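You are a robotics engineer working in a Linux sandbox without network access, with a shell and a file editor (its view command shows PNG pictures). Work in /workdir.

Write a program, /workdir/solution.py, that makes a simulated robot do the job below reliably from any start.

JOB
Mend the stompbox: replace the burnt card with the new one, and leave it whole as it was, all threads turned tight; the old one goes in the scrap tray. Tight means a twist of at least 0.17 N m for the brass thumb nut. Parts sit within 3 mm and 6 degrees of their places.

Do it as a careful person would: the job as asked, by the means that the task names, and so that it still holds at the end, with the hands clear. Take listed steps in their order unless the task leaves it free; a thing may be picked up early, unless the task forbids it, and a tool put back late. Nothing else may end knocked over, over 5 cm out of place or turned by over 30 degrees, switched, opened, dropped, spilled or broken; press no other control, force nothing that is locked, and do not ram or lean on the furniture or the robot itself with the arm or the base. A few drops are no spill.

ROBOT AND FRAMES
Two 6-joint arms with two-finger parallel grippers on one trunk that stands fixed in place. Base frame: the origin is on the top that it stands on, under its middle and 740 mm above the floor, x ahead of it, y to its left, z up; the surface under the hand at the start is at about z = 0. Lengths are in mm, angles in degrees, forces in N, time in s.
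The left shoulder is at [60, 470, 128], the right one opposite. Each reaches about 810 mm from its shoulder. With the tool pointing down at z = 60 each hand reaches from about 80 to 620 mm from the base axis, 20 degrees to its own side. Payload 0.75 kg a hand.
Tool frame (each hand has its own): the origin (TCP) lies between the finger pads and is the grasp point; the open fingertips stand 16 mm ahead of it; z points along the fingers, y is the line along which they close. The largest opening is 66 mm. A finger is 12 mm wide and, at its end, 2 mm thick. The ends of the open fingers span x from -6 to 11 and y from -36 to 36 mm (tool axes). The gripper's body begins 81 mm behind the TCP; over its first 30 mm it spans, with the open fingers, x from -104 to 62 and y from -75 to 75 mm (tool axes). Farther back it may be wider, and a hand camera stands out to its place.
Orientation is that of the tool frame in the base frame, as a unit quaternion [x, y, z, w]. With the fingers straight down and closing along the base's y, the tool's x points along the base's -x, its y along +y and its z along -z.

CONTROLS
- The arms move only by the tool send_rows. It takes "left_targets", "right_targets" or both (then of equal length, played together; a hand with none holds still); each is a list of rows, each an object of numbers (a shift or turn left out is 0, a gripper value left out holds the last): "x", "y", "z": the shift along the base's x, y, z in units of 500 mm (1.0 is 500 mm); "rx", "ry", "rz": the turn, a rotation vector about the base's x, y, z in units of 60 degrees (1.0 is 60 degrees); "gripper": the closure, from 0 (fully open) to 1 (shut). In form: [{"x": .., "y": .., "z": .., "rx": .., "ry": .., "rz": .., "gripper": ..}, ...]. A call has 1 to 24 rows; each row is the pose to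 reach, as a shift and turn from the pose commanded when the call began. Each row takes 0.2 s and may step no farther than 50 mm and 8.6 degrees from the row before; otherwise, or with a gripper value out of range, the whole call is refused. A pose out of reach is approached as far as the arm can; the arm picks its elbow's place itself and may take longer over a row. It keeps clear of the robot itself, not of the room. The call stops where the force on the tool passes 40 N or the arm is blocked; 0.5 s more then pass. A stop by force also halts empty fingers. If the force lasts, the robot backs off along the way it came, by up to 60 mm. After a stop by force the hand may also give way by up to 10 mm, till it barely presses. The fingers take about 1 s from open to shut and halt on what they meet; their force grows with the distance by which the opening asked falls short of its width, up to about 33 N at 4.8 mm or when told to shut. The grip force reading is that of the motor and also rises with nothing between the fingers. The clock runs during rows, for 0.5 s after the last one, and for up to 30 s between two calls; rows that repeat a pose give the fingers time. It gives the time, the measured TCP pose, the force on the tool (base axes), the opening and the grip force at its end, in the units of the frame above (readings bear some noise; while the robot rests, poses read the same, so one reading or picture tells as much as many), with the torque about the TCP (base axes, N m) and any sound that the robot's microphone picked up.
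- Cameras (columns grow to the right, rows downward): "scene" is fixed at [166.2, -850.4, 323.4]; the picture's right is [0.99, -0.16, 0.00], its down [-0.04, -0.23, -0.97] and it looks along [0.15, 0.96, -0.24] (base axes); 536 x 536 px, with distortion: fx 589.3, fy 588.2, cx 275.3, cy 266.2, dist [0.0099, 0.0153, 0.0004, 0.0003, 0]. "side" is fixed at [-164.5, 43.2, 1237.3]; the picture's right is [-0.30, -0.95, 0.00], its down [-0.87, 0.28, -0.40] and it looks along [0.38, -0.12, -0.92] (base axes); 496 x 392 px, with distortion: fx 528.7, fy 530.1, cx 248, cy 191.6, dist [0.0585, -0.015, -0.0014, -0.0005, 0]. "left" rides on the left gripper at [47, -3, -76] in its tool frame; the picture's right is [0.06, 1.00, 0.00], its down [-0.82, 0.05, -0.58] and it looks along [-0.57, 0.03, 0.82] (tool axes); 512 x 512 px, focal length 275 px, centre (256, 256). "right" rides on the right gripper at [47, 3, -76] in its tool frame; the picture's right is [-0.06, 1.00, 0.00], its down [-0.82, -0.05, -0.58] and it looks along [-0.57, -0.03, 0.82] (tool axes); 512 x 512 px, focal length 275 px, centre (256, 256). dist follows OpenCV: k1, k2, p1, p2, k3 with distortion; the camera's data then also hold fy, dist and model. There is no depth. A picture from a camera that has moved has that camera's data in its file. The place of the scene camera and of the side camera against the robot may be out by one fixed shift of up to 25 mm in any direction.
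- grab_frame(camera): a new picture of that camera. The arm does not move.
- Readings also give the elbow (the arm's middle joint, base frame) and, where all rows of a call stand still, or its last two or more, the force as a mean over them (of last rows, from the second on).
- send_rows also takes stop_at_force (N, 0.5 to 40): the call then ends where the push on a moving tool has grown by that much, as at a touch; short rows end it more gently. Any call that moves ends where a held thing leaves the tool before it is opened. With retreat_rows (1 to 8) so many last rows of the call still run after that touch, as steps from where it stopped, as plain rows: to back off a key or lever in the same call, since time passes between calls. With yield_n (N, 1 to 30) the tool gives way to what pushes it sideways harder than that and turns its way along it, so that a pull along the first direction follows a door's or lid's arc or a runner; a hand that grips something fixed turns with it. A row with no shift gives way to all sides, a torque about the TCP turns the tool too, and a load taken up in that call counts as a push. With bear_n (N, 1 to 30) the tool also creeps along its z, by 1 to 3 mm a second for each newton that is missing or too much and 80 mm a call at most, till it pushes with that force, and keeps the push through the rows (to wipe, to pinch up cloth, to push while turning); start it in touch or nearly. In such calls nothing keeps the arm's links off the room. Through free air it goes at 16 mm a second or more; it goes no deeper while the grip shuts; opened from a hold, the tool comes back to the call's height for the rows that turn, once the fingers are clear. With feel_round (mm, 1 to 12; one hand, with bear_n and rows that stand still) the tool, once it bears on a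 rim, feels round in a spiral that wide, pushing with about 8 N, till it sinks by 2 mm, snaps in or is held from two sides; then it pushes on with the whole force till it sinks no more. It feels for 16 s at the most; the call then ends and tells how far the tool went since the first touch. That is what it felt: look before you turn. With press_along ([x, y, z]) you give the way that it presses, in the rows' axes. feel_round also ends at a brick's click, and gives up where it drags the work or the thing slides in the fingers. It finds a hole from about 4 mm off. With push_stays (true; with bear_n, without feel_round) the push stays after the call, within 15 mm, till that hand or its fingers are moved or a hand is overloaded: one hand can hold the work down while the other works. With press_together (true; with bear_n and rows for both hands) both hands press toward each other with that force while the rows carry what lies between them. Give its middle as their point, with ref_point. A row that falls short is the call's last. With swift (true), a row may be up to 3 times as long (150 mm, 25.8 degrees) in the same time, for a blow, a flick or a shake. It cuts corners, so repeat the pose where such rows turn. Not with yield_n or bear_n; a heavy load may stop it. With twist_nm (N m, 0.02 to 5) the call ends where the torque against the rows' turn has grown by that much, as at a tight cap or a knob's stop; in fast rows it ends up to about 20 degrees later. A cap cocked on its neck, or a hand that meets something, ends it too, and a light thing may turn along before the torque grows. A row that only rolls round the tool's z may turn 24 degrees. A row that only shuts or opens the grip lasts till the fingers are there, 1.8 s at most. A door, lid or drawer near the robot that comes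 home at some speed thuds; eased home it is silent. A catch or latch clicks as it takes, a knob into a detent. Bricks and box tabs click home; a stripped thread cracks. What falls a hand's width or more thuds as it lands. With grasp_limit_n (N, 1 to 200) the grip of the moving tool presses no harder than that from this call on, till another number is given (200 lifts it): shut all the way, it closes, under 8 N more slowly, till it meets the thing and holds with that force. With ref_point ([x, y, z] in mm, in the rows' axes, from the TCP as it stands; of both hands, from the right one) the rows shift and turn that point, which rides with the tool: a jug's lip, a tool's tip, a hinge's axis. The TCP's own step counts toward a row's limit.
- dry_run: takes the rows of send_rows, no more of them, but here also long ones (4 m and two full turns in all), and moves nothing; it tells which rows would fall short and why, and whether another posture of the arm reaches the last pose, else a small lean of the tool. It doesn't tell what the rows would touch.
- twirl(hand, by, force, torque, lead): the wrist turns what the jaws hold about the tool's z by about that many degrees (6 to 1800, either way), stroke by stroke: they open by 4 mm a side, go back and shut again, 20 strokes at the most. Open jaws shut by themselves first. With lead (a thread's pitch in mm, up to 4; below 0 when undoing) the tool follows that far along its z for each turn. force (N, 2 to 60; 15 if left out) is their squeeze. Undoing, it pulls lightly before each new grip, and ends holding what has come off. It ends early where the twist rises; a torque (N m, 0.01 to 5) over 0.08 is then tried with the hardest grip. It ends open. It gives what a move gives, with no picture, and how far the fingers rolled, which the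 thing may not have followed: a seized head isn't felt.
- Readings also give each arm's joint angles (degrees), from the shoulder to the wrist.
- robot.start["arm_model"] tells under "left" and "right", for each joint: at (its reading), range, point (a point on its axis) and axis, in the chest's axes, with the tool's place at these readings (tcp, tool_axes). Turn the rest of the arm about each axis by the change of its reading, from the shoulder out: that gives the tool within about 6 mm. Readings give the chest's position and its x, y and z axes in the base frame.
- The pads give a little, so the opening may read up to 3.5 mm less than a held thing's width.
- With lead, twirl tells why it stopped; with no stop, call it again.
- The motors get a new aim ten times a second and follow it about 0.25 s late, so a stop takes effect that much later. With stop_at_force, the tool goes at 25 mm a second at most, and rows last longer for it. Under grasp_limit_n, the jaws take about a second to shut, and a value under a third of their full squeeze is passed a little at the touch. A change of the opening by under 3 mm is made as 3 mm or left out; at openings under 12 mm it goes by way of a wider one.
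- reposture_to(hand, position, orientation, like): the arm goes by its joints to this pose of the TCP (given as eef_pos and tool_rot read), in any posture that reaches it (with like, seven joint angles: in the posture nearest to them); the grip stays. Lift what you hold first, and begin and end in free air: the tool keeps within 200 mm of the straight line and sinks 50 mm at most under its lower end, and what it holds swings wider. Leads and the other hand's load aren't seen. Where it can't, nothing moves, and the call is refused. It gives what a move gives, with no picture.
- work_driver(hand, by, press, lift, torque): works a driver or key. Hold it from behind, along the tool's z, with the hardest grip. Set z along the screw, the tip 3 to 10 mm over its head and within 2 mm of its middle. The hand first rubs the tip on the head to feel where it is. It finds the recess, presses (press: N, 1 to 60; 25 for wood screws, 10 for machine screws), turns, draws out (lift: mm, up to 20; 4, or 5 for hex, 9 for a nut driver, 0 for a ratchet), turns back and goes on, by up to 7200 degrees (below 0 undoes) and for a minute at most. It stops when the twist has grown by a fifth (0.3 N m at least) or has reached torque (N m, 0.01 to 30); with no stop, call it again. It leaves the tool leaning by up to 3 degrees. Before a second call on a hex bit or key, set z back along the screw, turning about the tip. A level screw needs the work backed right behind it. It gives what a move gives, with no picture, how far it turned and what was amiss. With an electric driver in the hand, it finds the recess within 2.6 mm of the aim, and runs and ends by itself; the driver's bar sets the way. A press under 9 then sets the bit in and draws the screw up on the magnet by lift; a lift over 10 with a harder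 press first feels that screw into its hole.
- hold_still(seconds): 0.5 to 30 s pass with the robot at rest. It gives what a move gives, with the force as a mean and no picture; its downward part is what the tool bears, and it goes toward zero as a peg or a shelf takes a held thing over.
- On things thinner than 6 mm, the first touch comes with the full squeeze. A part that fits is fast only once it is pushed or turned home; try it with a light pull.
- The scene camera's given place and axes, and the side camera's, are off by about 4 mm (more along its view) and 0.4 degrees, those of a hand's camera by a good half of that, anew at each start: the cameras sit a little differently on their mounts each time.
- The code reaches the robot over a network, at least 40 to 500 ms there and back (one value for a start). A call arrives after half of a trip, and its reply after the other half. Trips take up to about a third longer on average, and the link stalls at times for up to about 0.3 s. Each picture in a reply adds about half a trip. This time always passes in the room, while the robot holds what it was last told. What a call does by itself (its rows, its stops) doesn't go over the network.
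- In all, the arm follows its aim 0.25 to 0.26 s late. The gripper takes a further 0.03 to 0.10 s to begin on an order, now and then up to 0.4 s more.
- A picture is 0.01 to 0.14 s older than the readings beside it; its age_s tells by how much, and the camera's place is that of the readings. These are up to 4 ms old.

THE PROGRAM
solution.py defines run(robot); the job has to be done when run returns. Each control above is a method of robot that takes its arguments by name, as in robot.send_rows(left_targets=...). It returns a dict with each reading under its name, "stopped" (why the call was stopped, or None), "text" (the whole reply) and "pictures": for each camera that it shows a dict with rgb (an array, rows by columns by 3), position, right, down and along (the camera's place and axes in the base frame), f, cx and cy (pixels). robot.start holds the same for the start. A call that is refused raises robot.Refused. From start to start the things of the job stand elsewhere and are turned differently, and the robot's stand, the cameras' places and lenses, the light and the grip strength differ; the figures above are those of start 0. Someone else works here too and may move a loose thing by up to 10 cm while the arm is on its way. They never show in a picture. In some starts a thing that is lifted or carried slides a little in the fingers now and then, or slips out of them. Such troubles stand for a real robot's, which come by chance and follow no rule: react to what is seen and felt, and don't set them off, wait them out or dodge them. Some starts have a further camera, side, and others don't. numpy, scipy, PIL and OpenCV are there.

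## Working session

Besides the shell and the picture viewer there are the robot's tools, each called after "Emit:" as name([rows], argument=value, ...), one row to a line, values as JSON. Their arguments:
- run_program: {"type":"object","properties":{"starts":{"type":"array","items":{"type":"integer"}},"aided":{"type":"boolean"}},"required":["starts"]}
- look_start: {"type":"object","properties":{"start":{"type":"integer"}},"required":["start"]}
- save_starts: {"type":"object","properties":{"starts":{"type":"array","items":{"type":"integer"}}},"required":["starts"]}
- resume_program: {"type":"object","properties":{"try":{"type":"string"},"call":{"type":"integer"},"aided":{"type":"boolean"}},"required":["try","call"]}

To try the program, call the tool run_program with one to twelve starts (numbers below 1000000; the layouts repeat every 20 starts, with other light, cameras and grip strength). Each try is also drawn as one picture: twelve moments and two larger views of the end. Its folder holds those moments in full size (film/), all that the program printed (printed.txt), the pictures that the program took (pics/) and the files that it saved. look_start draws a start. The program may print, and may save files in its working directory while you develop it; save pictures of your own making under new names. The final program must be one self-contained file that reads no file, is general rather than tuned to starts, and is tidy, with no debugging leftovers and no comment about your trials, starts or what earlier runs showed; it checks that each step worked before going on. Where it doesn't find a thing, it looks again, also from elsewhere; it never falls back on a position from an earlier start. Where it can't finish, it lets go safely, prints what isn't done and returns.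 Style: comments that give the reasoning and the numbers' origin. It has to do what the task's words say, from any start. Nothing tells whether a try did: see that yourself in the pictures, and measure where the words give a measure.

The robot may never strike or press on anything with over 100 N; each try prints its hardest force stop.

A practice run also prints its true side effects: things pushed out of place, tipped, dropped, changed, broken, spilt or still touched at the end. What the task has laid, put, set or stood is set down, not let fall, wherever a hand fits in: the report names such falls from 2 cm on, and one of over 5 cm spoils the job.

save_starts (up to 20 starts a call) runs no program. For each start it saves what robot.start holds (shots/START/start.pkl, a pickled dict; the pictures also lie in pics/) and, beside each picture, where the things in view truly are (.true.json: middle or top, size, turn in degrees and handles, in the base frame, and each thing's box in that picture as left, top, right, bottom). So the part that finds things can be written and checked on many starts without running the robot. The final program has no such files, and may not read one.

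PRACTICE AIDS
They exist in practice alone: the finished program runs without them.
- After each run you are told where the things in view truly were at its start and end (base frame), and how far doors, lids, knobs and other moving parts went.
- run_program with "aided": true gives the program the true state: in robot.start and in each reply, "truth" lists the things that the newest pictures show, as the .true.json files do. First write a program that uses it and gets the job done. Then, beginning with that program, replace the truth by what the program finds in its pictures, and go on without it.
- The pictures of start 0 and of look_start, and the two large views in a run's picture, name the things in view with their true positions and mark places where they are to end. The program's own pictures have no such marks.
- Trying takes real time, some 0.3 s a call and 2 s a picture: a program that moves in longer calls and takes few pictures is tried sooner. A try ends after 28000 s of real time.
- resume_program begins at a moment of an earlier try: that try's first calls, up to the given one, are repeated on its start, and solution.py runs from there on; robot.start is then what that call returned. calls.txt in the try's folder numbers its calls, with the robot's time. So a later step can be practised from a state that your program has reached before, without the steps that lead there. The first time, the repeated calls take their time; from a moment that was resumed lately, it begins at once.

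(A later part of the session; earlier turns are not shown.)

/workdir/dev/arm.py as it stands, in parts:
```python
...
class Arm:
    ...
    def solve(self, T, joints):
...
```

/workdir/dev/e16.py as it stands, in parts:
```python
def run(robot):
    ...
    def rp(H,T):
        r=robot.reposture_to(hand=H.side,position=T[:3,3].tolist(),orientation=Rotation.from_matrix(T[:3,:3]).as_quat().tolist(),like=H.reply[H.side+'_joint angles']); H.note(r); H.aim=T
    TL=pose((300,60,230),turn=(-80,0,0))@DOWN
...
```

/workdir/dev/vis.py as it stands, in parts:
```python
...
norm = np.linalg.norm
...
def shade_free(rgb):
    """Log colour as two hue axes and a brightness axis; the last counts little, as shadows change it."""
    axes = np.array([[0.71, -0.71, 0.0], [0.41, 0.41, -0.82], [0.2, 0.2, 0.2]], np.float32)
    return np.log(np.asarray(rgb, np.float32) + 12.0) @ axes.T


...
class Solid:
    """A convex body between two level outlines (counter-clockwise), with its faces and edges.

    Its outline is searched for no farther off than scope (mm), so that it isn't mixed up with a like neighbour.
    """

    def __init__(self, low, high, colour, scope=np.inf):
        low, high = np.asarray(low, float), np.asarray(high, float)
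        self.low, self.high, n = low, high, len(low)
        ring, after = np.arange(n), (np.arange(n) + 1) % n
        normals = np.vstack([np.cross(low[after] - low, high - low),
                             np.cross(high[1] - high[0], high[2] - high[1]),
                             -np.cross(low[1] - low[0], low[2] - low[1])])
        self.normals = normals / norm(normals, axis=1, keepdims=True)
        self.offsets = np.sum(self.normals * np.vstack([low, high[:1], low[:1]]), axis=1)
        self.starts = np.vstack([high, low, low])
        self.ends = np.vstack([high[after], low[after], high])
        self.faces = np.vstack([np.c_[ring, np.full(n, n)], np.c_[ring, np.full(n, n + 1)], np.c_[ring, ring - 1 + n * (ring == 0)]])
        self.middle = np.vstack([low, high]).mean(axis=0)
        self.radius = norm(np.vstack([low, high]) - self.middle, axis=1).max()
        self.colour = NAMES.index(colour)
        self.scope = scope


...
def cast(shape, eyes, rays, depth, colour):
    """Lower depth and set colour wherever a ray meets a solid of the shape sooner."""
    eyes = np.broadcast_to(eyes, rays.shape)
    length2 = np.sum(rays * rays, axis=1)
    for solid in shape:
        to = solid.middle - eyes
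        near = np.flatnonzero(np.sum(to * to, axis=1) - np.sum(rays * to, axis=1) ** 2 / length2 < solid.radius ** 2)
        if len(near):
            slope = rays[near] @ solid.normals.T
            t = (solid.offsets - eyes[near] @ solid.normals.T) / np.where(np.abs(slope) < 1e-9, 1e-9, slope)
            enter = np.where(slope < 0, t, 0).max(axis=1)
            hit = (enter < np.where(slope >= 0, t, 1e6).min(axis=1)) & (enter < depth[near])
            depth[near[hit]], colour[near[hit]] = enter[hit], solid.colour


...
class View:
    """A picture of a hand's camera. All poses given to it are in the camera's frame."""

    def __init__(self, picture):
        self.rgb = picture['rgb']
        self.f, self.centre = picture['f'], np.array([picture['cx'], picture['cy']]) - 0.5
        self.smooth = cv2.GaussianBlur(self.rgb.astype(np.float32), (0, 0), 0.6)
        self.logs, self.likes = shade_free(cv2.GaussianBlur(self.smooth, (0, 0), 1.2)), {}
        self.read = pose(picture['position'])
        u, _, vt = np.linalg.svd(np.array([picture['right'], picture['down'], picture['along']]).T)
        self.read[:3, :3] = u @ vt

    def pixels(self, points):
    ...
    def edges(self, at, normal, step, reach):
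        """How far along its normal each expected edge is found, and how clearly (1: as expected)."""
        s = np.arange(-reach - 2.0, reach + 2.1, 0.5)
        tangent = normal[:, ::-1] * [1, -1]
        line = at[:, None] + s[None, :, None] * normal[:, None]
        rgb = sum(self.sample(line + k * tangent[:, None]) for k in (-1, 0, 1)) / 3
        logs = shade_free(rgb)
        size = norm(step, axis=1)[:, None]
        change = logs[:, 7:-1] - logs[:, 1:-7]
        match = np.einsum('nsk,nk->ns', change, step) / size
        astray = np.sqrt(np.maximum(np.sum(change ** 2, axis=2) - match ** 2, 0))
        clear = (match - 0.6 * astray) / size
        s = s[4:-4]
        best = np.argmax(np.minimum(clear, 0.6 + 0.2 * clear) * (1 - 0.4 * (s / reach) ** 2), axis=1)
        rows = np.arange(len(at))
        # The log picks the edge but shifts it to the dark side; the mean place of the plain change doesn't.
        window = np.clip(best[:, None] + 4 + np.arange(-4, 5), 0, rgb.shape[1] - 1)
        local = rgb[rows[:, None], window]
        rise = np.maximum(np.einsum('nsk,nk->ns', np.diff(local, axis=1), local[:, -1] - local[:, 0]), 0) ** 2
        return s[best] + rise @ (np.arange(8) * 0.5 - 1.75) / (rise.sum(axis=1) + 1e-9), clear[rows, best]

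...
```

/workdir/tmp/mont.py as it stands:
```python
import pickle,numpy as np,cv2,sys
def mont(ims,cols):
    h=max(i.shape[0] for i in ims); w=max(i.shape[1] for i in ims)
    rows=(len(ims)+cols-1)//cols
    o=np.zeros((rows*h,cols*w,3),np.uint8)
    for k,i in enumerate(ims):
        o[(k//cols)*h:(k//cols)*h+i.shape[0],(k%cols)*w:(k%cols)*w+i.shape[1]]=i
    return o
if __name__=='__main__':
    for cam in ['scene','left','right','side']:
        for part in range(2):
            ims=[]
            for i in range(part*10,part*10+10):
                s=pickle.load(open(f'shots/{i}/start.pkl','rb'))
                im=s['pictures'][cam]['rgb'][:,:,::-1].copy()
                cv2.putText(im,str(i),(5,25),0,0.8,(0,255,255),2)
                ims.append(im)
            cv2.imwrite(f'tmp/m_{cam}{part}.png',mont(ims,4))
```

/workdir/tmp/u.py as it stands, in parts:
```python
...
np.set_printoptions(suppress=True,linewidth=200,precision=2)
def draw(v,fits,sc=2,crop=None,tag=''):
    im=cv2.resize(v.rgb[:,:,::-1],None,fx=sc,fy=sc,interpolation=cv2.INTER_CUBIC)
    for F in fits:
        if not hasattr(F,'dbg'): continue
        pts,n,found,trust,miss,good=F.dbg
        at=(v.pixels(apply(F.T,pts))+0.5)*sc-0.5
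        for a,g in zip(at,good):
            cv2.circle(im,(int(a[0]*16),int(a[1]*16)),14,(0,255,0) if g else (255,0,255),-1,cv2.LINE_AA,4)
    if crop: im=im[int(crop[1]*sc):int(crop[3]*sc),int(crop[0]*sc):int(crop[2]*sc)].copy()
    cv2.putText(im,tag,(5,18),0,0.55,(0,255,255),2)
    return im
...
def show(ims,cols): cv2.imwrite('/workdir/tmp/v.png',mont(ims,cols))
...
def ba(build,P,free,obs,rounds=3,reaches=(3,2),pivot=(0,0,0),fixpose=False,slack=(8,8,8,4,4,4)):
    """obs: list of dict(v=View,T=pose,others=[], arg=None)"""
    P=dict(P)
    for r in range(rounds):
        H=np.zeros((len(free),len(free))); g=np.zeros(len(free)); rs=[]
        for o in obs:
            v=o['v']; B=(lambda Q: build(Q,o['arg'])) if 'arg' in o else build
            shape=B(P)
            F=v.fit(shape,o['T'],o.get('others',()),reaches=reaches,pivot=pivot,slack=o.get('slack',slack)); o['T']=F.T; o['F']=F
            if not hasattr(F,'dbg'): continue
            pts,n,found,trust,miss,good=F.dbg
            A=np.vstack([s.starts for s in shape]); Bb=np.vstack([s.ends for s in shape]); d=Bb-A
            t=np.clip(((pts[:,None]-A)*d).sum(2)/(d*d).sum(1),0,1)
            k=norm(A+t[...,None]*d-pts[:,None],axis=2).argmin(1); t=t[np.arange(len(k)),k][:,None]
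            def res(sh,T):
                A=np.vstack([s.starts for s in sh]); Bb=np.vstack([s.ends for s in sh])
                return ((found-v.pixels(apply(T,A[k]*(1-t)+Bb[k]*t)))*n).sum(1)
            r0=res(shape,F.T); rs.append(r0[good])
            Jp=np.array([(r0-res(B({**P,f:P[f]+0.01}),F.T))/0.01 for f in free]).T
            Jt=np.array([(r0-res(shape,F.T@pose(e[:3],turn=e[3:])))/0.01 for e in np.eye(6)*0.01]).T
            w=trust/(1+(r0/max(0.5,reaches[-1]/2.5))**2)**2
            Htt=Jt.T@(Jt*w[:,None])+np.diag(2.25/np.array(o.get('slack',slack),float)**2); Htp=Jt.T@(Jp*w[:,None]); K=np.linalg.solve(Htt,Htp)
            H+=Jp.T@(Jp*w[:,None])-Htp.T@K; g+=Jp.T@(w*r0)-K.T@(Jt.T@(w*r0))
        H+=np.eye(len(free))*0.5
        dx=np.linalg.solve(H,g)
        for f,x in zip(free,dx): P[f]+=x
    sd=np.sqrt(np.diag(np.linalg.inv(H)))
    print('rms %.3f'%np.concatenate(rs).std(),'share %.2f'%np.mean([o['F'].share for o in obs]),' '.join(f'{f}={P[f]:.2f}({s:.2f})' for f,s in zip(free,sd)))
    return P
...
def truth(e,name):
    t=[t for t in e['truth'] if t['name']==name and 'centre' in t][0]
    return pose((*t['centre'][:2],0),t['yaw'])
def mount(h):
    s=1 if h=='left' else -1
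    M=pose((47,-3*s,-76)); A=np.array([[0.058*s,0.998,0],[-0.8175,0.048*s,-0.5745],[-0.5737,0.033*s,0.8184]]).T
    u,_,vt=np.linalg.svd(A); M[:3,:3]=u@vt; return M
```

View /workdir/tmp/v.png

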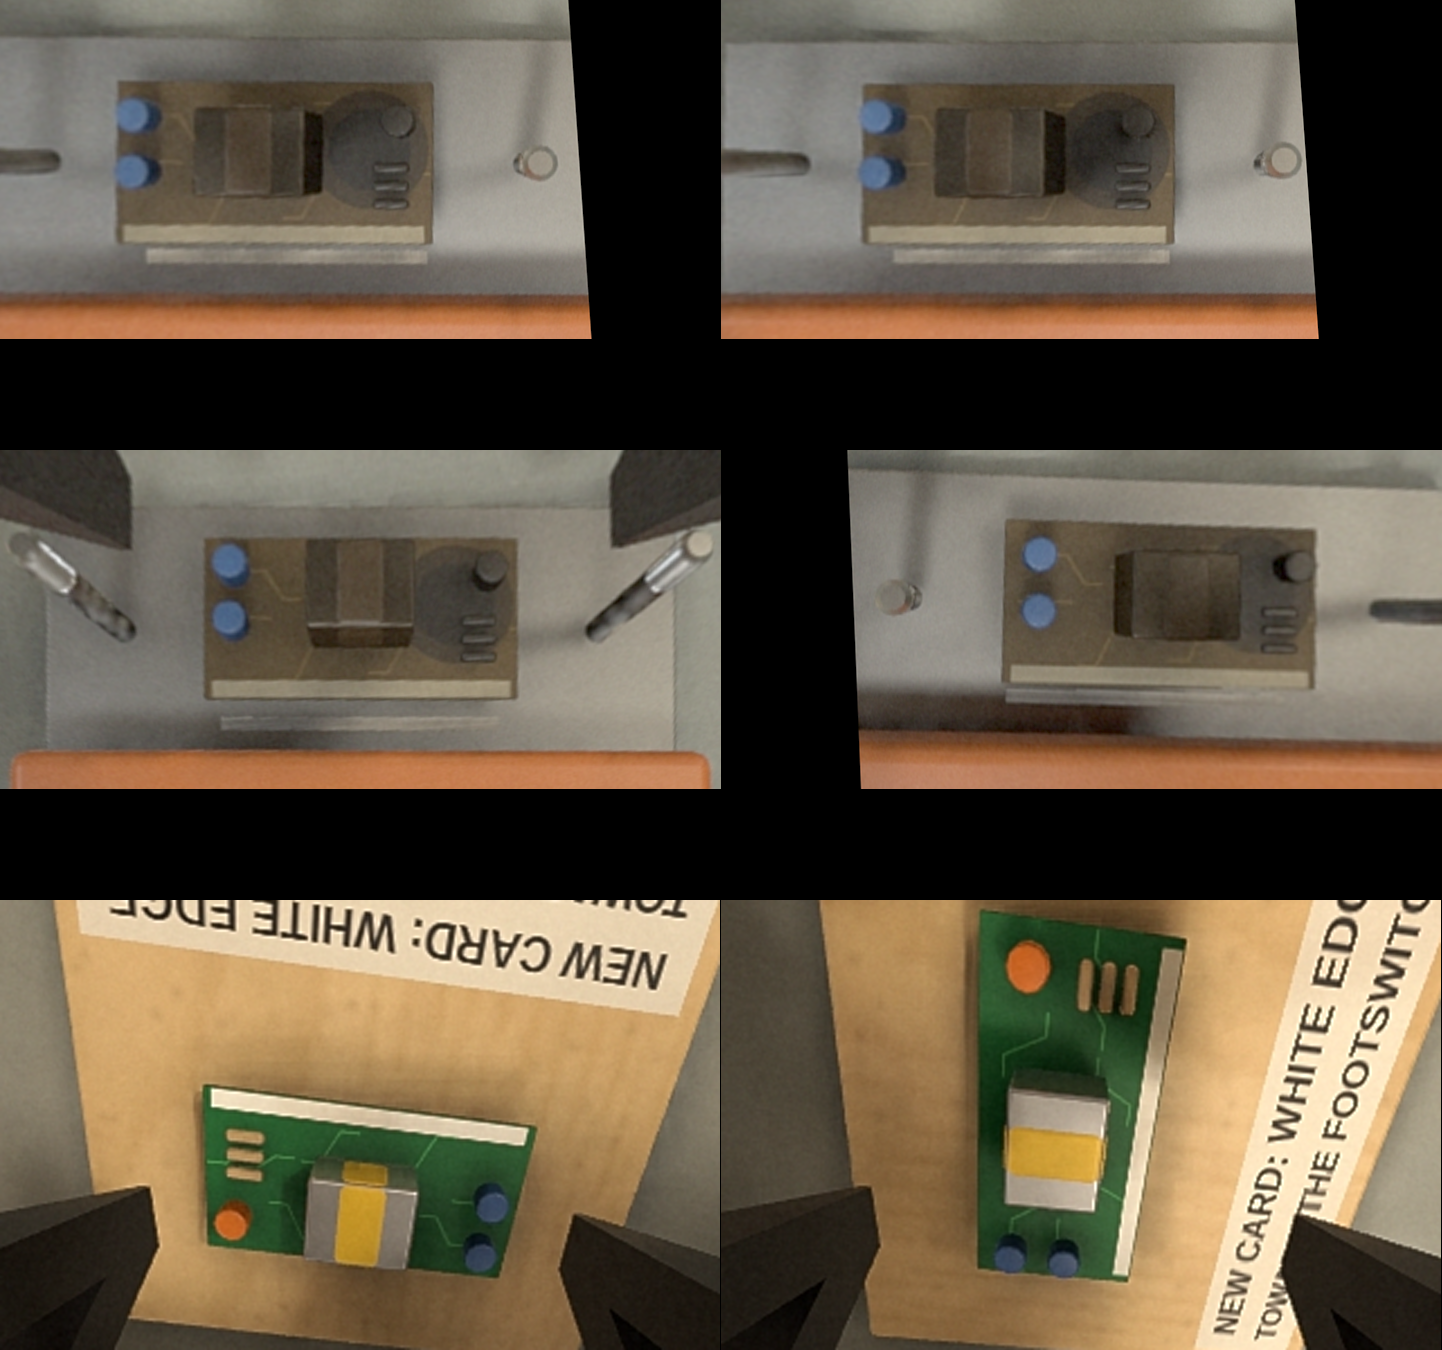

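```bash
mkdir -p /workdir/src; cd /workdir/src; cat > a_vis.py <<'E'
import cv2
import numpy as np
from numpy.linalg import norm
from scipy.spatial.transform import Rotation


class Stuck(Exception):
    """A step didn't work, and trying it again won't help."""


class Slipped(Exception):
    """The fingers no longer hold their part."""


# ---------------------------------------------------------------- poses (4 x 4; mm and degrees)

def pose(xyz=(0, 0, 0), yaw=0.0, turn=None):
    """A pose from a place and either a yaw or a rotation vector."""
    T = np.eye(4)
    T[:3, :3] = Rotation.from_rotvec((0, 0, yaw) if turn is None else turn, degrees=True).as_matrix()
    T[:3, 3] = xyz
    return T


def inv(T):
    out = np.eye(4)
    out[:3, :3] = T[:3, :3].T
    out[:3, 3] = -T[:3, :3].T @ T[:3, 3]
    return out


def apply(T, points):
    return np.asarray(points, float) @ T[:3, :3].T + T[:3, 3]


def between(A, B):
    """The shift and the turn (a rotation vector), both in base axes, that lead from pose A to pose B."""
    return np.r_[B[:3, 3] - A[:3, 3], Rotation.from_matrix(B[:3, :3] @ A[:3, :3].T).as_rotvec(degrees=True)]


def moved_by(T, change):
    out = pose(turn=change[3:]) @ T
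    out[:3, 3] = T[:3, 3] + change[:3]
    return out


def turned(T, turn):
    return moved_by(T, np.r_[0, 0, 0, turn])


def raised(T, by):
    return pose((0, 0, by)) @ T


def yaw_of(T):
    return np.degrees(np.arctan2(T[1, 0] - T[0, 1], T[0, 0] + T[1, 1]))


def righting(T):
    """The turn that brings the z axis of T upright."""
    axis = np.cross(T[:3, 2], [0, 0, 1])
    return np.degrees(np.arctan2(norm(axis), T[2, 2])) * axis / (norm(axis) + 1e-9)


def wrap(angle, period=360.0):
    return (angle + period / 2) % period - period / 2


DOWN = pose(turn=(0, 180, 0))

# ---------------------------------------------------------------- shapes

# Typical colours of the parts in the hands' pictures. Shiny faces mirror the room, so their colour is unknown.
COLOURS = {
    'table': (125, 121, 107), 'orange': (175, 88, 43), 'black': (42, 38, 34), 'brass': (135, 100, 36),
    'green': (36, 76, 42), 'white': (205, 202, 180), 'wood': (182, 150, 100), 'pale': (150, 143, 130),
    'yellow': (195, 153, 55), 'blue': (42, 66, 105), 'cream': (200, 185, 145), 'plate': (108, 104, 98),
    'red': (160, 35, 30), 'burnt': (60, 48, 33), 'singed': (128, 117, 91), 'unknown': (0, 0, 0),
}
NAMES = list(COLOURS)
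UNKNOWN = NAMES.index('unknown')


def shade_free(rgb):
    """Log colour as two hue axes and a brightness axis; the last counts little, as shadows change it."""
    axes = np.array([[0.71, -0.71, 0.0], [0.41, 0.41, -0.82], [0.2, 0.2, 0.2]], np.float32)
    return np.log(np.asarray(rgb, np.float32) + 12.0) @ axes.T


PALETTE = shade_free([COLOURS[name] for name in NAMES])


class Solid:
    """A convex body between two level outlines (counter-clockwise), with its faces and edges.

    Its outline is searched for no farther off than scope (mm), so that it isn't mixed up with a like neighbour.
    """

    def __init__(self, low, high, colour, scope=np.inf):
        low, high = np.asarray(low, float), np.asarray(high, float)
        self.low, self.high, n = low, high, len(low)
        ring, after = np.arange(n), (np.arange(n) + 1) % n
        normals = np.vstack([np.cross(low[after] - low, high - low),
                             np.cross(high[1] - high[0], high[2] - high[1]),
                             -np.cross(low[1] - low[0], low[2] - low[1])])
        self.normals = normals / norm(normals, axis=1, keepdims=True)
        self.offsets = np.sum(self.normals * np.vstack([low, high[:1], low[:1]]), axis=1)
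        self.starts = np.vstack([high, low, low])
        self.ends = np.vstack([high[after], low[after], high])
        self.faces = np.c_[np.tile(ring, 3), np.r_[np.full(n, n), np.full(n, n + 1), (ring - 1) % n]]
        self.middle = np.vstack([low, high]).mean(axis=0)
        self.radius = norm(np.vstack([low, high]) - self.middle, axis=1).max()
        self.colour = NAMES.index(colour)
        self.scope = scope


def block(x, y, long, wide, z0, z1, colour, scope=np.inf):
    corners = np.array([[-1, -1], [1, -1], [1, 1], [-1, 1]]) * [long / 2, wide / 2] + [x, y]
    return Solid(np.c_[corners, np.full(4, z0)], np.c_[corners, np.full(4, z1)], colour, scope)


def drum(x, y, r0, r1, z0, z1, colour, scope=np.inf):
    """A round body, as a prism of 20 sides that lie as much inside the circle as outside it."""
    a = np.radians(np.arange(0, 360, 18))
    ring = 1.006 * np.c_[np.cos(a), np.sin(a), 0 * a]
    return Solid(r0 * ring + [x, y, z0], r1 * ring + [x, y, z1], colour, scope)


def shifted(shape, xyz):
    return [Solid(solid.low + xyz, solid.high + xyz, NAMES[solid.colour], solid.scope) for solid in shape]


def cast(shape, eyes, rays, depth, colour):
    """Lower depth and set colour wherever a ray meets a solid of the shape sooner."""
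    eyes = np.broadcast_to(eyes, rays.shape)
    length2 = np.sum(rays * rays, axis=1)
    for solid in shape:
        to = solid.middle - eyes
        near = np.flatnonzero(np.sum(to * to, axis=1) - np.sum(rays * to, axis=1) ** 2 / length2 < solid.radius ** 2)
        if len(near):
            slope = rays[near] @ solid.normals.T
            t = (solid.offsets - eyes[near] @ solid.normals.T) / np.where(np.abs(slope) < 1e-9, 1e-9, slope)
            enter = np.where(slope < 0, t, 0).max(axis=1)
            hit = (enter < np.where(slope >= 0, t, 1e6).min(axis=1)) & (enter < depth[near])
            depth[near[hit]], colour[near[hit]] = enter[hit], solid.colour


def swatches(shape, counts):
    """Spots of the shape as seen from above, so many of each colour; 'table' spots lie within 12 mm round it."""
    corners = np.vstack([solid.starts for solid in shape])
    spots = np.random.default_rng(0).uniform(corners.min(axis=0) - 12, corners.max(axis=0) + 12, (8000, 3))
    spots[:, 2] = 200
    depth, colour = np.full(len(spots), 1e6), np.zeros(len(spots), int)
    cast(shape, spots, np.tile([0.0, 0.0, -1.0], (len(spots), 1)), depth, colour)
    spots[:, 2] = np.where(depth < 1e6, 200 - depth, corners[:, 2].max() / 2)
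    return {name: spots[colour == NAMES.index(name)][:count] for name, count in counts.items()}


# ---------------------------------------------------------------- fitting a shape to a picture

class Fit:
    """A fitted pose, the share and number of outline points that found their edge, and the pose's spread."""

    def __init__(self, T, share=0.0, count=0, spread=(np.inf,) * 6):
        self.T, self.share, self.count, self.spread = T, share, count, np.array(spread)


class View:
    """A picture of a hand's camera. All poses given to it are in the camera's frame.

    front lists what the hand brings into the picture (its fingers and its part), as pairs of shape and pose.
    """

    def __init__(self, picture):
        self.f, self.centre = picture['f'], np.array([picture['cx'], picture['cy']]) - 0.5
        self.size = np.array(picture['rgb'].shape[1::-1])
        self.smooth = cv2.GaussianBlur(picture['rgb'].astype(np.float32), (0, 0), 0.6)
        self.logs, self.likes = shade_free(cv2.GaussianBlur(self.smooth, (0, 0), 1.2)), {}
        self.read = pose(picture['position'])
        u, _, vt = np.linalg.svd(np.array([picture['right'], picture['down'], picture['along']]).T)
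        self.read[:3, :3] = u @ vt
        self.front = []

    def pixels(self, points):
        return points[..., :2] / np.maximum(points[..., 2:], 1e-3) * self.f + self.centre

    def within(self, pixels, margin):
        return np.all((pixels > margin) & (pixels < self.size - 1 - margin), axis=-1)

    def sample(self, pixels):
        x, y = np.moveaxis(pixels.astype(np.float32), -1, 0)
        return cv2.remap(self.smooth, x, y, cv2.INTER_LINEAR, borderMode=cv2.BORDER_REPLICATE)

    def cast(self, pixels, scene):
        """Depth and colour of the nearest solid of the scene at each pixel."""
        rays = np.c_[(pixels - self.centre) / self.f, np.ones(len(pixels))]
        depth, colour = np.full(len(pixels), 1e6), np.zeros(len(pixels), int)
        for shape, T in scene:
            cast(shape, inv(T)[:3, 3], rays @ T[:3, :3], depth, colour)
        return depth, colour

    def clear(self):
        """For each pixel, whether the hand leaves it free; the picture's border counts as hidden."""
        x, y = np.meshgrid(np.arange(4, self.size[0], 8), np.arange(4, self.size[1], 8))
        free = (self.cast(np.c_[x.ravel(), y.ravel()], self.front)[0] > 1e5).reshape(x.shape)
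        free = cv2.resize(free.astype(np.float32), tuple(map(int, self.size))) > 0.8
        free[[0, -1]] = free[:, [0, -1]] = False
        return free

    def likeness(self, name):
        """For each pixel, how like that colour it is, from 0 to 1. 'shade' means darker than on both sides."""
        if name not in self.likes and name == 'shade':
            dip = cv2.morphologyEx(self.logs[..., 2], cv2.MORPH_BLACKHAT, np.ones((25, 25), np.uint8))
            self.likes[name] = cv2.GaussianBlur(np.minimum(dip / 0.12, 1), (0, 0), 1.5)
        elif name not in self.likes:
            # The light's cast changes a hue by about 0.05; a shadow changes the brightness by up to 0.4.
            spread = [0.13, 0.18, 0.22 if name in ('black', 'white', 'burnt') else 0.45]
            self.likes[name] = np.exp(-0.5 * np.sum(((self.logs - PALETTE[NAMES.index(name)]) / spread) ** 2, axis=2))
        return self.likes[name]

    def search(self, spots, T, radius, turn, step):
        """Scores and poses, best first, at which the picture shows the spots' colours, shifting in T's plane.

        The first colour is the part's own: 'table' spots may show anything else. Bare table scores below 0.
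        """
        free, own = self.clear(), self.likeness(next(iter(spots)))
        votes = {name: (0.1 - own if name == 'table' else self.likeness(name) - 0.3) * free for name in spots}
        size = max(norm(points[:, :2], axis=1).max() for points in spots.values())
        shifts = np.mgrid[-radius:radius + 0.1:step, -radius:radius + 0.1:step, 0:1].reshape(3, -1).T @ T[:3, :3].T
        if radius > size:
            shifts = shifts[self.within(self.pixels(T[:3, 3] + shifts), 0)]
        yaws = np.linspace(-turn, turn, 1 + 2 * int(np.ceil(np.radians(turn) * size / step / 1.3)))
        scores = np.zeros((len(yaws), len(shifts)))
        for score, yaw in zip(scores, yaws):
            for name, points in spots.items():
                at = self.pixels((apply(T @ pose(yaw=yaw), points) + shifts[:, None]).astype(np.float32))
                at = np.clip(np.rint(at), 0, self.size - 1).astype(int)
                score += votes[name][at[..., 1], at[..., 0]].sum(axis=1) / sum(map(len, spots.values()))
        found, best = [], scores.max(axis=0)
        while len(found) < 3 and best.max(initial=0) > 0:
            k = best.argmax()
            found.append((best[k], pose(shifts[k]) @ T @ pose(yaw=yaws[scores[:, k].argmax()])))
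            best[norm(shifts - shifts[k], axis=1) < size] = 0
        return found

    def outline(self, shape, T, others, reach):
        """Points 3 px apart on the shape's visible outlines, the normal at each and the colour step across it."""
        eye = inv(T)[:3, 3]
        points, along, middles = [np.zeros((0, 3))], [np.zeros((0, 3))], [np.zeros((0, 3))]
        for solid in shape:
            scale = self.f / norm(solid.middle - eye)
            if solid.colour == UNKNOWN or solid.scope * scale < max(reach - 2, 0.01):
                continue
            facing = solid.normals @ eye > solid.offsets
            rim = facing[solid.faces[:, 0]] != facing[solid.faces[:, 1]]
            a, b = solid.starts[rim], solid.ends[rim]
            length = norm(b - a, axis=1)
            count = np.floor(length * scale / 3 + 0.7).astype(int)
            edge = np.repeat(np.arange(len(a)), count)
            share = (np.arange(len(edge)) - np.repeat(np.cumsum(count) - count, count) + 0.5) / count[edge]
            points.append(a[edge] + share[:, None] * (b - a)[edge])
            along.append((b - a)[edge] / length[edge, None])
            middles.append(np.tile(solid.middle, (len(edge), 1)))
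        points, along, middles = np.vstack(points), np.vstack(along), np.vstack(middles)
        seen = apply(T, points)
        at = self.pixels(seen)
        tangent = self.pixels(apply(T, points + 0.1 * along)) - at
        normal = tangent[:, ::-1] * [1, -1] / (norm(tangent, axis=1, keepdims=True) + 1e-9)
        normal *= np.sign(np.sum(normal * (at - self.pixels(apply(T, middles))), axis=1))[:, None]
        keep = self.within(at, 4) & (seen[:, 2] > 20)
        points, seen, at, normal = points[keep], seen[keep], at[keep], normal[keep]
        # Only a plain step counts: one colour for some 1.5 px on either side, and nothing in front.
        probes = np.vstack([at + s * normal for s in (-0.05, -1.2, 0.3, 1.8)])
        depth, colour = (v.reshape(4, -1) for v in self.cast(probes, [(shape, T), *others, *self.front]))
        step = PALETTE[colour[2]] - PALETTE[colour[0]]
        keep = ((np.minimum(depth[0], depth[2]) > seen[:, 2] - 1.5) & (colour[0] == colour[1])
                & (colour[2] == colour[3]) & np.all(colour != UNKNOWN, axis=0) & (norm(step, axis=1) > 0.12))
        return points[keep], normal[keep], step[keep]

    def edges(self, at, normal, step, reach):
        """How far along its normal each expected edge is found, and how clearly (1: as expected)."""
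        s = np.arange(-reach - 2.0, reach + 2.1, 0.5)
        tangent = normal[:, ::-1] * [1, -1]
        line = at[:, None] + s[None, :, None] * normal[:, None]
        rgb = sum(self.sample(line + k * tangent[:, None]) for k in (-1, 0, 1)) / 3
        logs = shade_free(rgb)
        size = norm(step, axis=1)[:, None]
        change = logs[:, 7:-1] - logs[:, 1:-7]
        match = np.einsum('nsk,nk->ns', change, step) / size
        astray = np.sqrt(np.maximum(np.sum(change ** 2, axis=2) - match ** 2, 0))
        clear = (match - 0.6 * astray) / size
        s = s[4:-4]
        best = np.argmax(np.minimum(clear, 0.6 + 0.2 * clear) * (1 - 0.4 * (s / reach) ** 2), axis=1)
        rows = np.arange(len(at))
        # The log picks the edge but shifts it to the dark side; the mean place of the plain change doesn't.
        window = np.clip(best[:, None] + 4 + np.arange(-4, 5), 0, rgb.shape[1] - 1)
        local = rgb[rows[:, None], window]
        rise = np.maximum(np.einsum('nsk,nk->ns', np.diff(local, axis=1), local[:, -1] - local[:, 0]), 0) ** 2
        return s[best] + rise @ (np.arange(8) * 0.5 - 1.75) / (rise.sum(axis=1) + 1e-9), clear[rows, best]

    def fit(self, shape, T, slack, reaches, pivot, others=()):
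        """Move the shape from T till its outlines lie on the picture's edges, searched within each reach (px).

        slack is how far T may be out (mm along and degrees about the shape's axes, at pivot).
        """
        start, moved = T @ pose(pivot), np.zeros(6)
        prior = np.diag(1 / np.square(np.array(slack, float)))
        result = Fit(T)
        for reach in reaches:
            points, normal, step = self.outline(shape, T, others, reach)
            if len(points) < 12:
                result = Fit(T)
                continue
            at = self.pixels(apply(T, points))
            offset, clear = self.edges(at, normal, step, reach)
            found = at + offset[:, None] * normal
            trust = np.clip((clear - 0.12) / 0.3, 0, 1)
            for scale in np.geomspace(reach / 2, max(reach / 8, 0.4), 5):
                seen = apply(T, points)
                miss = np.sum((found - self.pixels(seen)) * normal, axis=1)
                pull = np.c_[normal, -np.sum(normal * seen[:, :2], axis=1) / seen[:, 2]] * self.f / seen[:, 2:]
                pull = pull @ start[:3, :3]
                lever = (seen - apply(T, pivot)) @ start[:3, :3]
                J = np.c_[pull, np.radians(np.cross(lever, pull))]
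                # Neighbours share their errors, so a point counts as 1.5 px of noise.
                weight = trust / (1 + (miss / scale) ** 2) ** 2 / 1.5 ** 2
                H = J.T @ (J * weight[:, None]) + prior
                moved += np.linalg.solve(H, J.T @ (weight * miss) - prior @ moved)
                T = start @ pose(moved[:3], turn=moved[3:]) @ pose(-np.asarray(pivot, float))
            good = (clear > 0.2) & (np.abs(miss) < 1.0)
            result = Fit(T, good.mean(), int(good.sum()), np.sqrt(np.diag(np.linalg.inv(H))))
            result.dbg = (points, normal, found, trust, miss, good)  #D
        return result
E
cat > b_parts.py <<'E'


# ---------------------------------------------------------------- the parts (mm, measured in close pictures)

def fingers(opening):
    """The two fingertips in the tool's frame, and a rough bound on the rest of the fingers."""
    rings = np.array([[[-48, 9, -70], [34, 9, -70], [34, 66, -70], [-48, 66, -70]],
                      [[-15.7, 4.2, -24], [15.8, 4.2, -24], [15.8, 24.1, -24], [-15.7, 24.1, -24]],
                      [[-0.7, 0, 16], [9.1, 0, 16], [9.1, 2.2, 16], [-0.7, 2.2, 16]]]) + [0, opening / 2, 0]
    shape = []
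    for side in (-1, 1):
        root, middle, tip = (rings * [1, side, 1])[:, ::side]
        shape += [Solid(root, middle, 'unknown'), Solid(middle, tip, 'black')]
    return shape


# The box's frame lies on the table under its middle, with x along it and y from the footswitch to the cover.
BODY = [block(0, -30.2, 150, 65.6, 9, 24.6, 'orange'), block(0, 0, 150, 126, 5, 9, 'plate', 0),
        drum(0, -39, 8, 5, 25, 42, 'unknown'), block(0, 11.1, 66.5, 3.2, 9, 9.05, 'pale', 1.5)]
SOCKET = []
for sign in (-1, 1):
    BODY += [drum(47.1 * sign, -30.1, 9, 8.5, 25, 39.9, 'black'), drum(56 * sign, 33, 3.3, 3.3, 9, 57, 'unknown'),
             block(47.1 * sign, -26.1, 1.4, 7.4, 39.9, 39.95, 'white', 2)]
    SOCKET += [block(0, 33.2 + 7.15 * sign, 57.3, 2.8, 14.1, 15.3, 'cream', 2),
               block(27.25 * sign, 33.2, 2.8, 11.5, 14.1, 15.3, 'cream', 2)]

# Each loose part's frame lies under its middle, with the axes that it has on the box.
COVER = [block(0, 0, 150, 52, 1, 38, 'orange')] + [block(8 * k, 0, 2.4, 33.8, 38, 38.05, 'black', 2) for k in range(-3, 4)]
COVER += [drum(56 * sign, 0, 4.2, 4.2, 38, 38.05, 'unknown') for sign in (-1, 1)]
NUT = [drum(0, 0, 12.5, 12.5, 16.4, 16.5, 'brass'), drum(0, 0, 12, 12, 5, 16, 'unknown'),
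       drum(0, 0, 3.2, 3.2, 16.5, 16.55, 'black', 3)]
BOTH_CARDS = [block(0, 2.1, 21.7, 17.7, 10.4, 25.9, 'unknown')]
BOTH_CARDS += [drum(-28.1, y, 3.4, 3.4, 10.4, 17.2, 'blue', 3) for y in (-1.9, 10.2)]
NEW_CARD = BOTH_CARDS + [block(0, 0, 70, 36, 8.8, 10.4, 'green'), block(0, -15.7, 66.4, 3.5, 10.4, 10.45, 'white', 2),
                         block(0, 2.1, 21.7, 17.7, 25.9, 26, 'pale', 2), block(0, 2.1, 9.1, 17.9, 26, 26.2, 'yellow', 3),
                         drum(28.1, 9.2, 3.5, 3.5, 10.4, 16.8, 'orange', 3)]
BURNT_CARD = BOTH_CARDS + [block(0, 0, 70, 36, 8.8, 10.4, 'burnt'), block(0, -15.7, 66.4, 3.5, 10.4, 10.45, 'singed', 2)]
BOARD = [block(0, -12, 130, 120, -9, 0, 'wood')]
# Seen from above, the tray's rim and inner walls make a dark band round a plain floor.
TRAY = [block(0, 0, 140, 110, 0, 20, 'black'), block(0, 0, 128, 98, 20, 20.1, 'unknown'), block(0, 0, 108, 78, 20.1, 20.2, 'table')]

SEAT = pose((0, 33, 9))
NUT_SEATS = [pose((x, 33, 47)) for x in (-56, 56)]
E
cd ../tmp; cat > w.py <<'E'
import sys,pickle,json,time
sys.path[:0]=['/workdir/tmp']
from mont import mont
for f in ('a_vis','b_parts'): exec(open(f'/workdir/src/{f}.py').read())
np.set_printoptions(suppress=True,linewidth=200,precision=2)
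_init=View.__init__
def _i(self,p): _init(self,p); self.rgb=p['rgb']
View.__init__=_i
src=open('/workdir/tmp/u.py').read(); exec(src[src.index('def draw'):])
def view(e):
    v=View(e['pic']); v.front=[(fingers(e['w']),inv(e.get('mount',mount(e['hand']))))]; return v
E
cat > t21.py <<'E'
from w import *
log=pickle.load(open('/workdir/runs/020_start9/log.pkl','rb'))
shape=BODY+shifted(BURNT_CARD,SEAT[:3,3]); sp=swatches(shape,dict(orange=80,black=25,burnt=25,table=50))
ims=[]
for e in log[35:44]:
    v=view(e); t=time.time()
    c=v.search(sp,e['T'],30,8,3); t1=time.time()
    F=v.fit(shape,c[0][1],(8,8,8,4,4,4),(14,10,6,3,2),(0,20,25))
    print('%.2f %.2f'%(c[0][0],F.share),F.count,F.spread,between(np.eye(4),inv(e['T'])@F.T),'%.2f %.2f'%(t1-t,time.time()-t1))
    v.rgb=v.rgb.copy(); v.rgb[~v.clear(),2]+=40
    ims.append(draw(v,[F],1))
show(ims,3)
E
python t21.py
```

```text
0.10 0.77 366 [0.12 0.12 0.43 0.39 0.27 0.13] [ 0.09 -0.7  -0.65 -0.42 -0.09 -0.57] 0.07 0.04
0.06 0.88 445 [0.11 0.11 0.34 0.32 0.23 0.14] [ 0.06 -0.39 -0.38 -0.49 -0.04 -0.31] 0.06 0.04
0.05 0.87 476 [0.1  0.09 0.27 0.26 0.2  0.12] [ 0.41 -0.1  -0.32 -0.49 -0.02 -0.17] 0.06 0.04
0.20 0.89 488 [0.12 0.06 0.19 0.24 0.27 0.08] [-1.1  -1.16 -0.51 -0.6   0.23 -0.16] 0.06 0.03
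0.27 0.88 595 [0.11 0.05 0.13 0.15 0.24 0.09] [-1.54 -1.19 -0.61 -0.57  0.21  0.2 ] 0.06 0.04
0.13 0.81 373 [0.09 0.08 0.32 0.46 0.28 0.1 ] [-0.41  2.58 -1.56 -0.1   0.08  0.14] 0.06 0.03
0.15 0.82 425 [0.09 0.08 0.3  0.27 0.2  0.11] [-1.83 -0.3  -0.54 -0.38 -0.05 -0.06] 0.06 0.04
0.14 0.67 289 [0.11 0.24 0.38 0.4  0.26 0.14] [-1.35 -0.95 -0.58  0.23  0.13  0.04] 0.06 0.04
0.09 0.61 251 [0.19 0.23 0.36 0.35 0.25 0.14] [ 0.21 -0.06 -0.25 -0.28 -0.77 -0.59] 0.06 0.04
```

View /workdir/tmp/v.png

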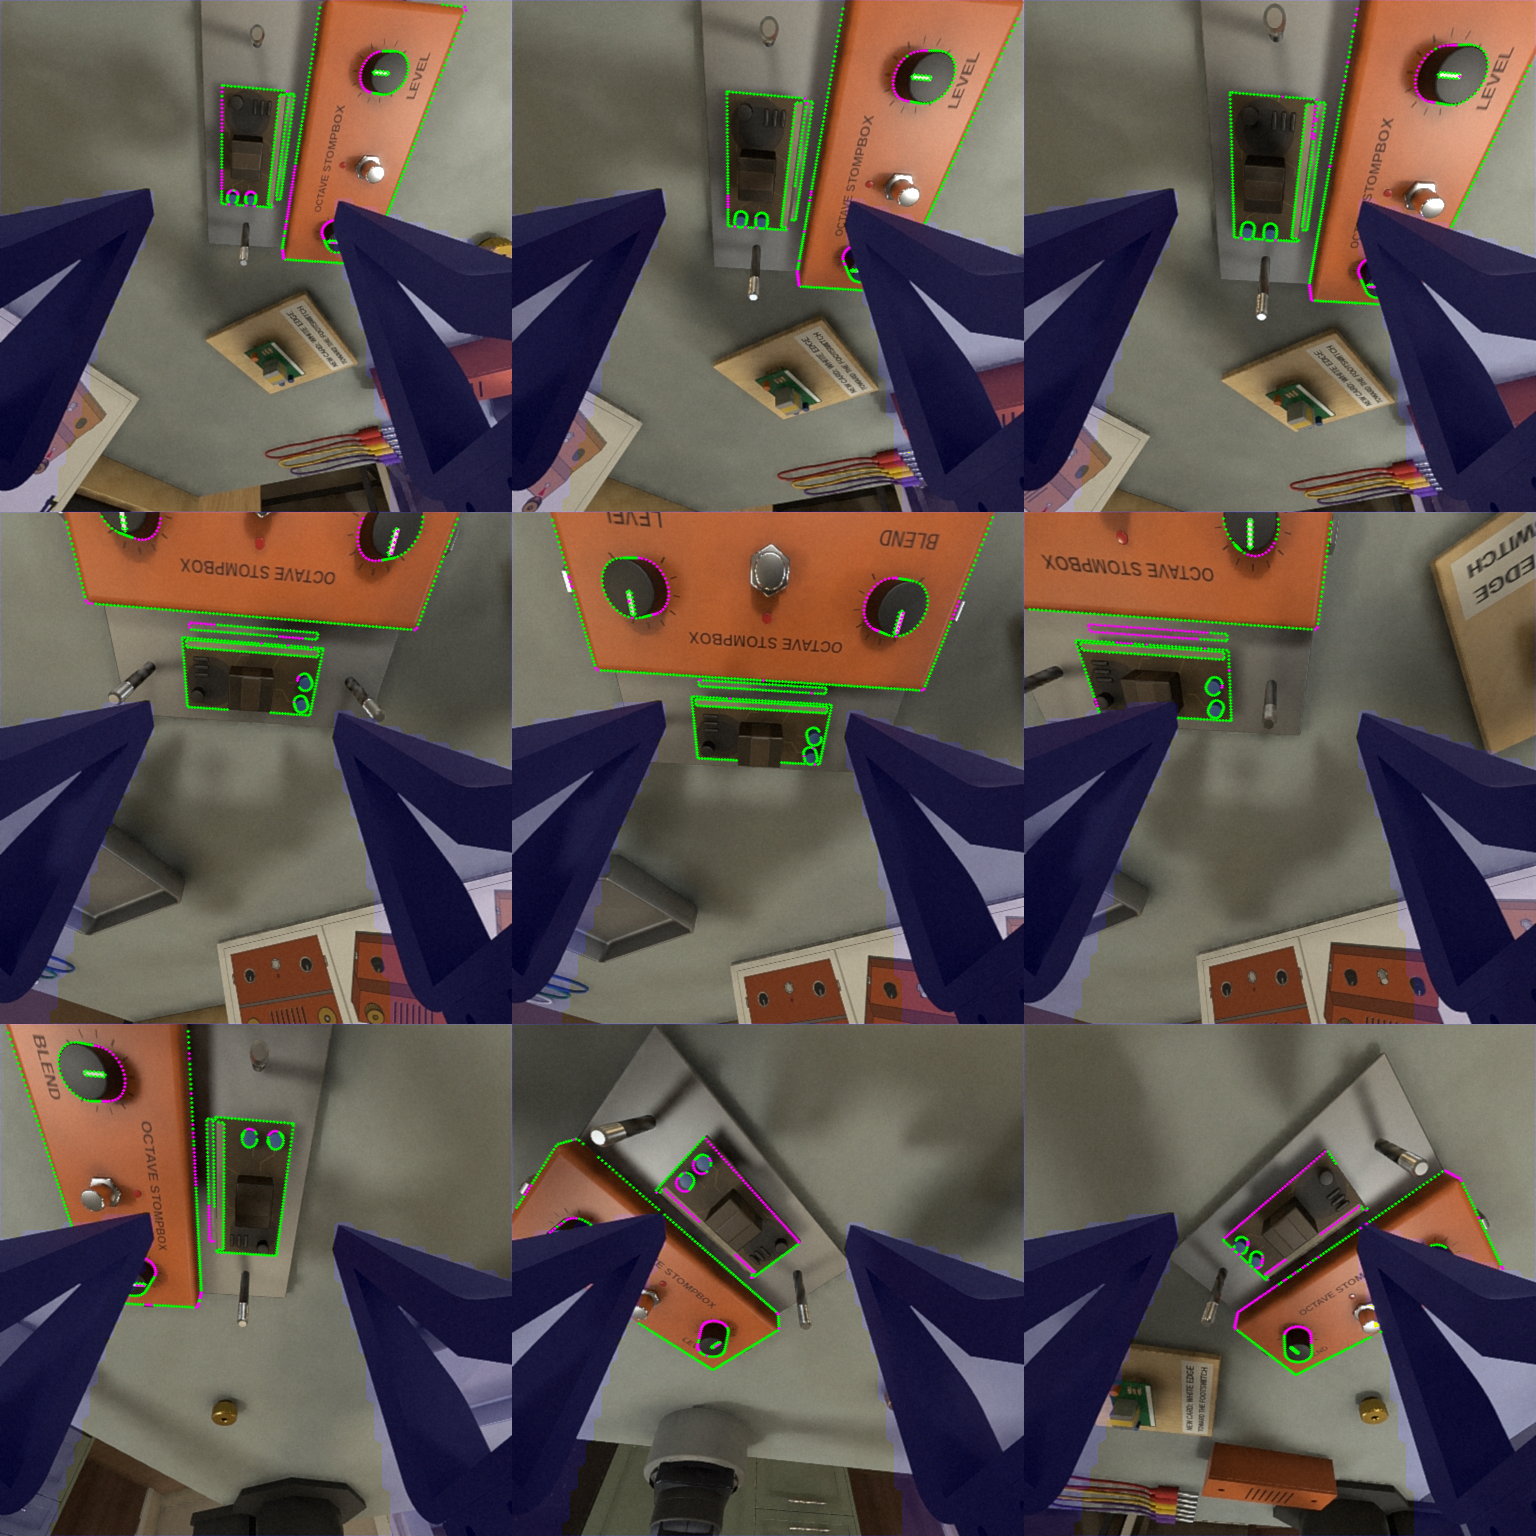

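```bash
cd /workdir; python - <<'E'
s=open('src/a_vis.py').read()
old=s[s.index("            # The light's cast changes a hue"):s.index("        return self.likes[name]")]
new='''            # The light's cast changes a hue by about 0.05 and a shadow the brightness by up to 0.4;
            # a sheen pales a colour by up to a third of its distance from the table's grey.
            colour = PALETTE[NAMES.index(name)]
            a, b = (colour - PALETTE[0])[:2]
            vivid = np.hypot(a, b)
            axes = np.array([[a, b, 0], [-b, a, 0], [0, 0, vivid]]) / vivid
            spread = [0.12 + 0.25 * vivid, 0.11, 0.22 if name in ('black', 'white', 'burnt') else 0.45]
            self.likes[name] = np.exp(-0.5 * np.sum(((self.logs - colour) @ axes.T / spread) ** 2, axis=2))
'''
s=s.replace(old,new)
old=s[s.index("def shifted"):s.index("def cast(")]
s=s.replace(old,'''def placed(shape, T):
    return [Solid(apply(T, solid.low), apply(T, solid.high), NAMES[solid.colour], solid.scope) for solid in shape]


''')
old=s[s.index("def block"):s.index("def drum")]
s=s.replace(old,'''def block(x, y, long, wide, z0, z1, colour, scope=np.inf, bevel=0.0):
    """A block whose top is smaller than its foot by bevel on every side."""
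    corners = np.array([[-1, -1, 0], [1, -1, 0], [1, 1, 0], [-1, 1, 0]])
    half = np.array([long / 2, wide / 2, 0])
    return Solid(corners * half + [x, y, z0], corners * (half - bevel) + [x, y, z1], colour, scope)


''')
open('src/a_vis.py','w').write(s)
s=open('tmp/u.py').read()
s=s.replace("F=v.fit(shape,o['T'],o.get('others',()),reaches=reaches,pivot=pivot,slack=o.get('slack',slack))","F=v.fit(shape,o['T'],others=o.get('others',()),reaches=reaches,pivot=pivot,slack=o.get('slack',slack))")
open('tmp/u.py','w').write(s)
E
cd tmp; cat > t22.py <<'E'
from w import *
log=pickle.load(open('/workdir/runs/020_start9/log.pkl','rb'))
log3=pickle.load(open('/workdir/runs/003_start3/log.pkl','rb'))
def build(P,arg):
    yc=(P['y0']+P['y1'])/2; wy=P['y1']-P['y0']; c=P['c']
    s=[block(0,yc,P['L'],wy,P['bot'],P['top']-c,'orange'),block(0,yc,P['L'],wy,P['top']-c,P['top'],'orange',bevel=c), block(0,0,150,126,5,9,'plate',0),drum(0,-39,8,5,25,42,'unknown'),block(0,P['wy'],P['wl'],P['ww'],9,9.05,'pale',1.5)]
    for g in (-1,1):
        s+=[drum(g*P['kx'],P['ky'],P['k0'],P['k1'],P['top'],P['kh'],'black'),block(g*P['kx'],P['ky']+P['py'],P['pw'],P['pl'],P['kh'],P['kh']+.05,'white',2),drum(56*g,33,3.3,3.3,9,57,'unknown')]
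    if 'socket' in arg:
        h=P['sh']
        for g in (-1,1): s+=[block(0,33+g*(P['iw']+P['w'])/2,P['il']+2*P['w'],P['w'],h-1.2,h,'cream',2),block(g*(P['il']+P['w'])/2,33,P['w'],P['iw'],h-1.2,h,'cream',2)]
    if 'burnt' in arg: s+=placed(BURNT_CARD,pose((P['bx'],33+P['by'],9+P['bz'])))
    if 'cover' in arg:
        d=P['cc']
        s+=[block(0,33,P['cl'],P['cw'],10,P['ch']-d,'orange'),block(0,33,P['cl'],P['cw'],P['ch']-d,P['ch'],'orange',bevel=d)]+[block(P['sp']*k,33,P['sw'],P['sl'],P['ch'],P['ch']+.05,'black',2) for k in range(-3,4)]
        for g in (-1,1): s+=[drum(56*g,33,13,13,47,63,'unknown')]
    if 'nuts' in arg:
        for g in (-1,1): s+=[drum(56*g,33,P['nr'],P['nr'],63.4,63.5,'brass'),drum(56*g,33,P['nh'],P['nh'],63.5,63.55,'black',3)]
    return s
P=dict(y0=-63,y1=2.6,L=150,top=25,c=1.5,bot=9,wy=11.1,wl=66.5,ww=3.2,kx=47.1,ky=-30.1,k0=9,k1=8.5,kh=39.9,py=4,pw=1.4,pl=7.4,sh=15.3,iw=11.5,il=51.7,w=2.8,bx=0,by=0,bz=0,cl=150,cw=52,ch=47,cc=0.3,sp=8,sw=2.4,sl=33.8,nr=12.5,nh=3.2)
obs=[]
def add(e,arg,T):
    v=view(e); shape=build(P,arg); sp=swatches(shape,dict(orange=80,black=25,table=50))
    c=v.search(sp,T,30,8,3)
    if not c: return
    F=v.fit(shape,c[0][1],(8,8,8,4,4,4),(14,10,6,3,2),(0,20,25))
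    print(arg,'%.2f %.2f'%(c[0][0],F.share),F.count,end='; ')
    if F.share>0.55: obs.append(dict(v=v,T=F.T,arg=arg))
for e in log[35:45]: 
    if 'T' in e: add(e,'burnt',e['T'])
for e in log[49:59]: add(e,'socket',e['T'])
for i in (0,1,2,3): add(log[i],'cover nuts',log[i]['T'])
for i in (20,21,22,23,24): add(log[i],'cover',log[i]['T'])
for e in log3[1:14]+log3[22:35:2]:
    add(e,'cover nuts',inv(View(e['pic']).read)@truth(e,'stompbox'))
print()
P=ba(build,P,[k for k in P if k not in('cl','ch')],obs,6,pivot=(0,20,25))
pickle.dump((P,[(o['arg'],o['T']) for o in obs]),open('boxP.pkl','wb'))
show([draw(o['v'],[o['F']],1.5,(60,0,460,280)) for o in [obs[k] for k in (2,4,7,11,14,17,22,27,33)]],3)
E
python t22.py
```

```text
burnt 0.15 0.82 457; burnt 0.10 0.89 533; burnt 0.08 0.87 500; burnt 0.20 0.86 593; burnt 0.29 0.82 710; burnt 0.13 0.82 464; burnt 0.15 0.82 492; burnt 0.18 0.59 293; burnt 0.11 0.68 325; socket 0.16 0.91 480; socket 0.16 0.90 534; socket 0.13 0.85 523; socket 0.25 0.88 571; socket 0.24 0.88 658; socket 0.31 0.89 703; socket 0.25 0.91 545; socket 0.18 0.80 495; socket 0.21 0.93 472; socket 0.14 0.51 245; cover nuts 0.23 0.78 765; cover nuts 0.14 0.73 580; cover nuts 0.13 0.69 514; cover nuts 0.11 0.75 540; cover 0.16 0.75 702; cover 0.16 0.73 703; cover 0.15 0.07 76; cover 0.14 0.08 84; cover 0.11 0.05 53; cover nuts 0.19 0.78 708; cover nuts 0.16 0.73 733; cover nuts 0.16 0.71 550; cover nuts 0.15 0.69 529; cover nuts 0.13 0.69 605; cover nuts 0.14 0.70 661; cover nuts 0.11 0.70 647; cover nuts 0.14 0.79 743; cover nuts 0.16 0.85 764; cover nuts 0.18 0.93 824; cover nuts 0.11 0.84 880; cover nuts 0.14 0.93 779; cover nuts 0.18 0.92 850; cover nuts 0.24 0.93 649; cover nuts 0.21 0.94 835; cover nuts 0.11 0.77 137; cover nuts 0.10 0.78 333; cover nuts 0.10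 0.78 238; cover nuts 0.19 0.85 591; cover nuts 0.19 0.82 531; 
rms 0.246 share 0.86 y0=-62.85(0.04) y1=2.71(0.02) L=149.82(0.07) top=27.40(0.11) c=3.03(0.12) bot=12.11(0.13) wy=11.06(0.03) wl=66.27(0.14) ww=3.21(0.03) kx=47.05(0.02) ky=-30.04(0.03) k0=8.98(0.03) k1=8.36(0.02) kh=40.06(0.08) py=3.98(0.04) pw=1.52(0.03) pl=7.32(0.07) sh=15.97(0.12) iw=11.47(0.05) il=51.51(0.08) w=2.72(0.03) bx=0.09(0.04) by=-0.01(0.04) bz=-0.66(0.11) cw=51.80(0.04) cc=0.39(0.06) sp=8.00(0.00) sw=2.40(0.01) sl=33.81(0.07) nr=12.31(0.12) nh=3.25(0.03)
```

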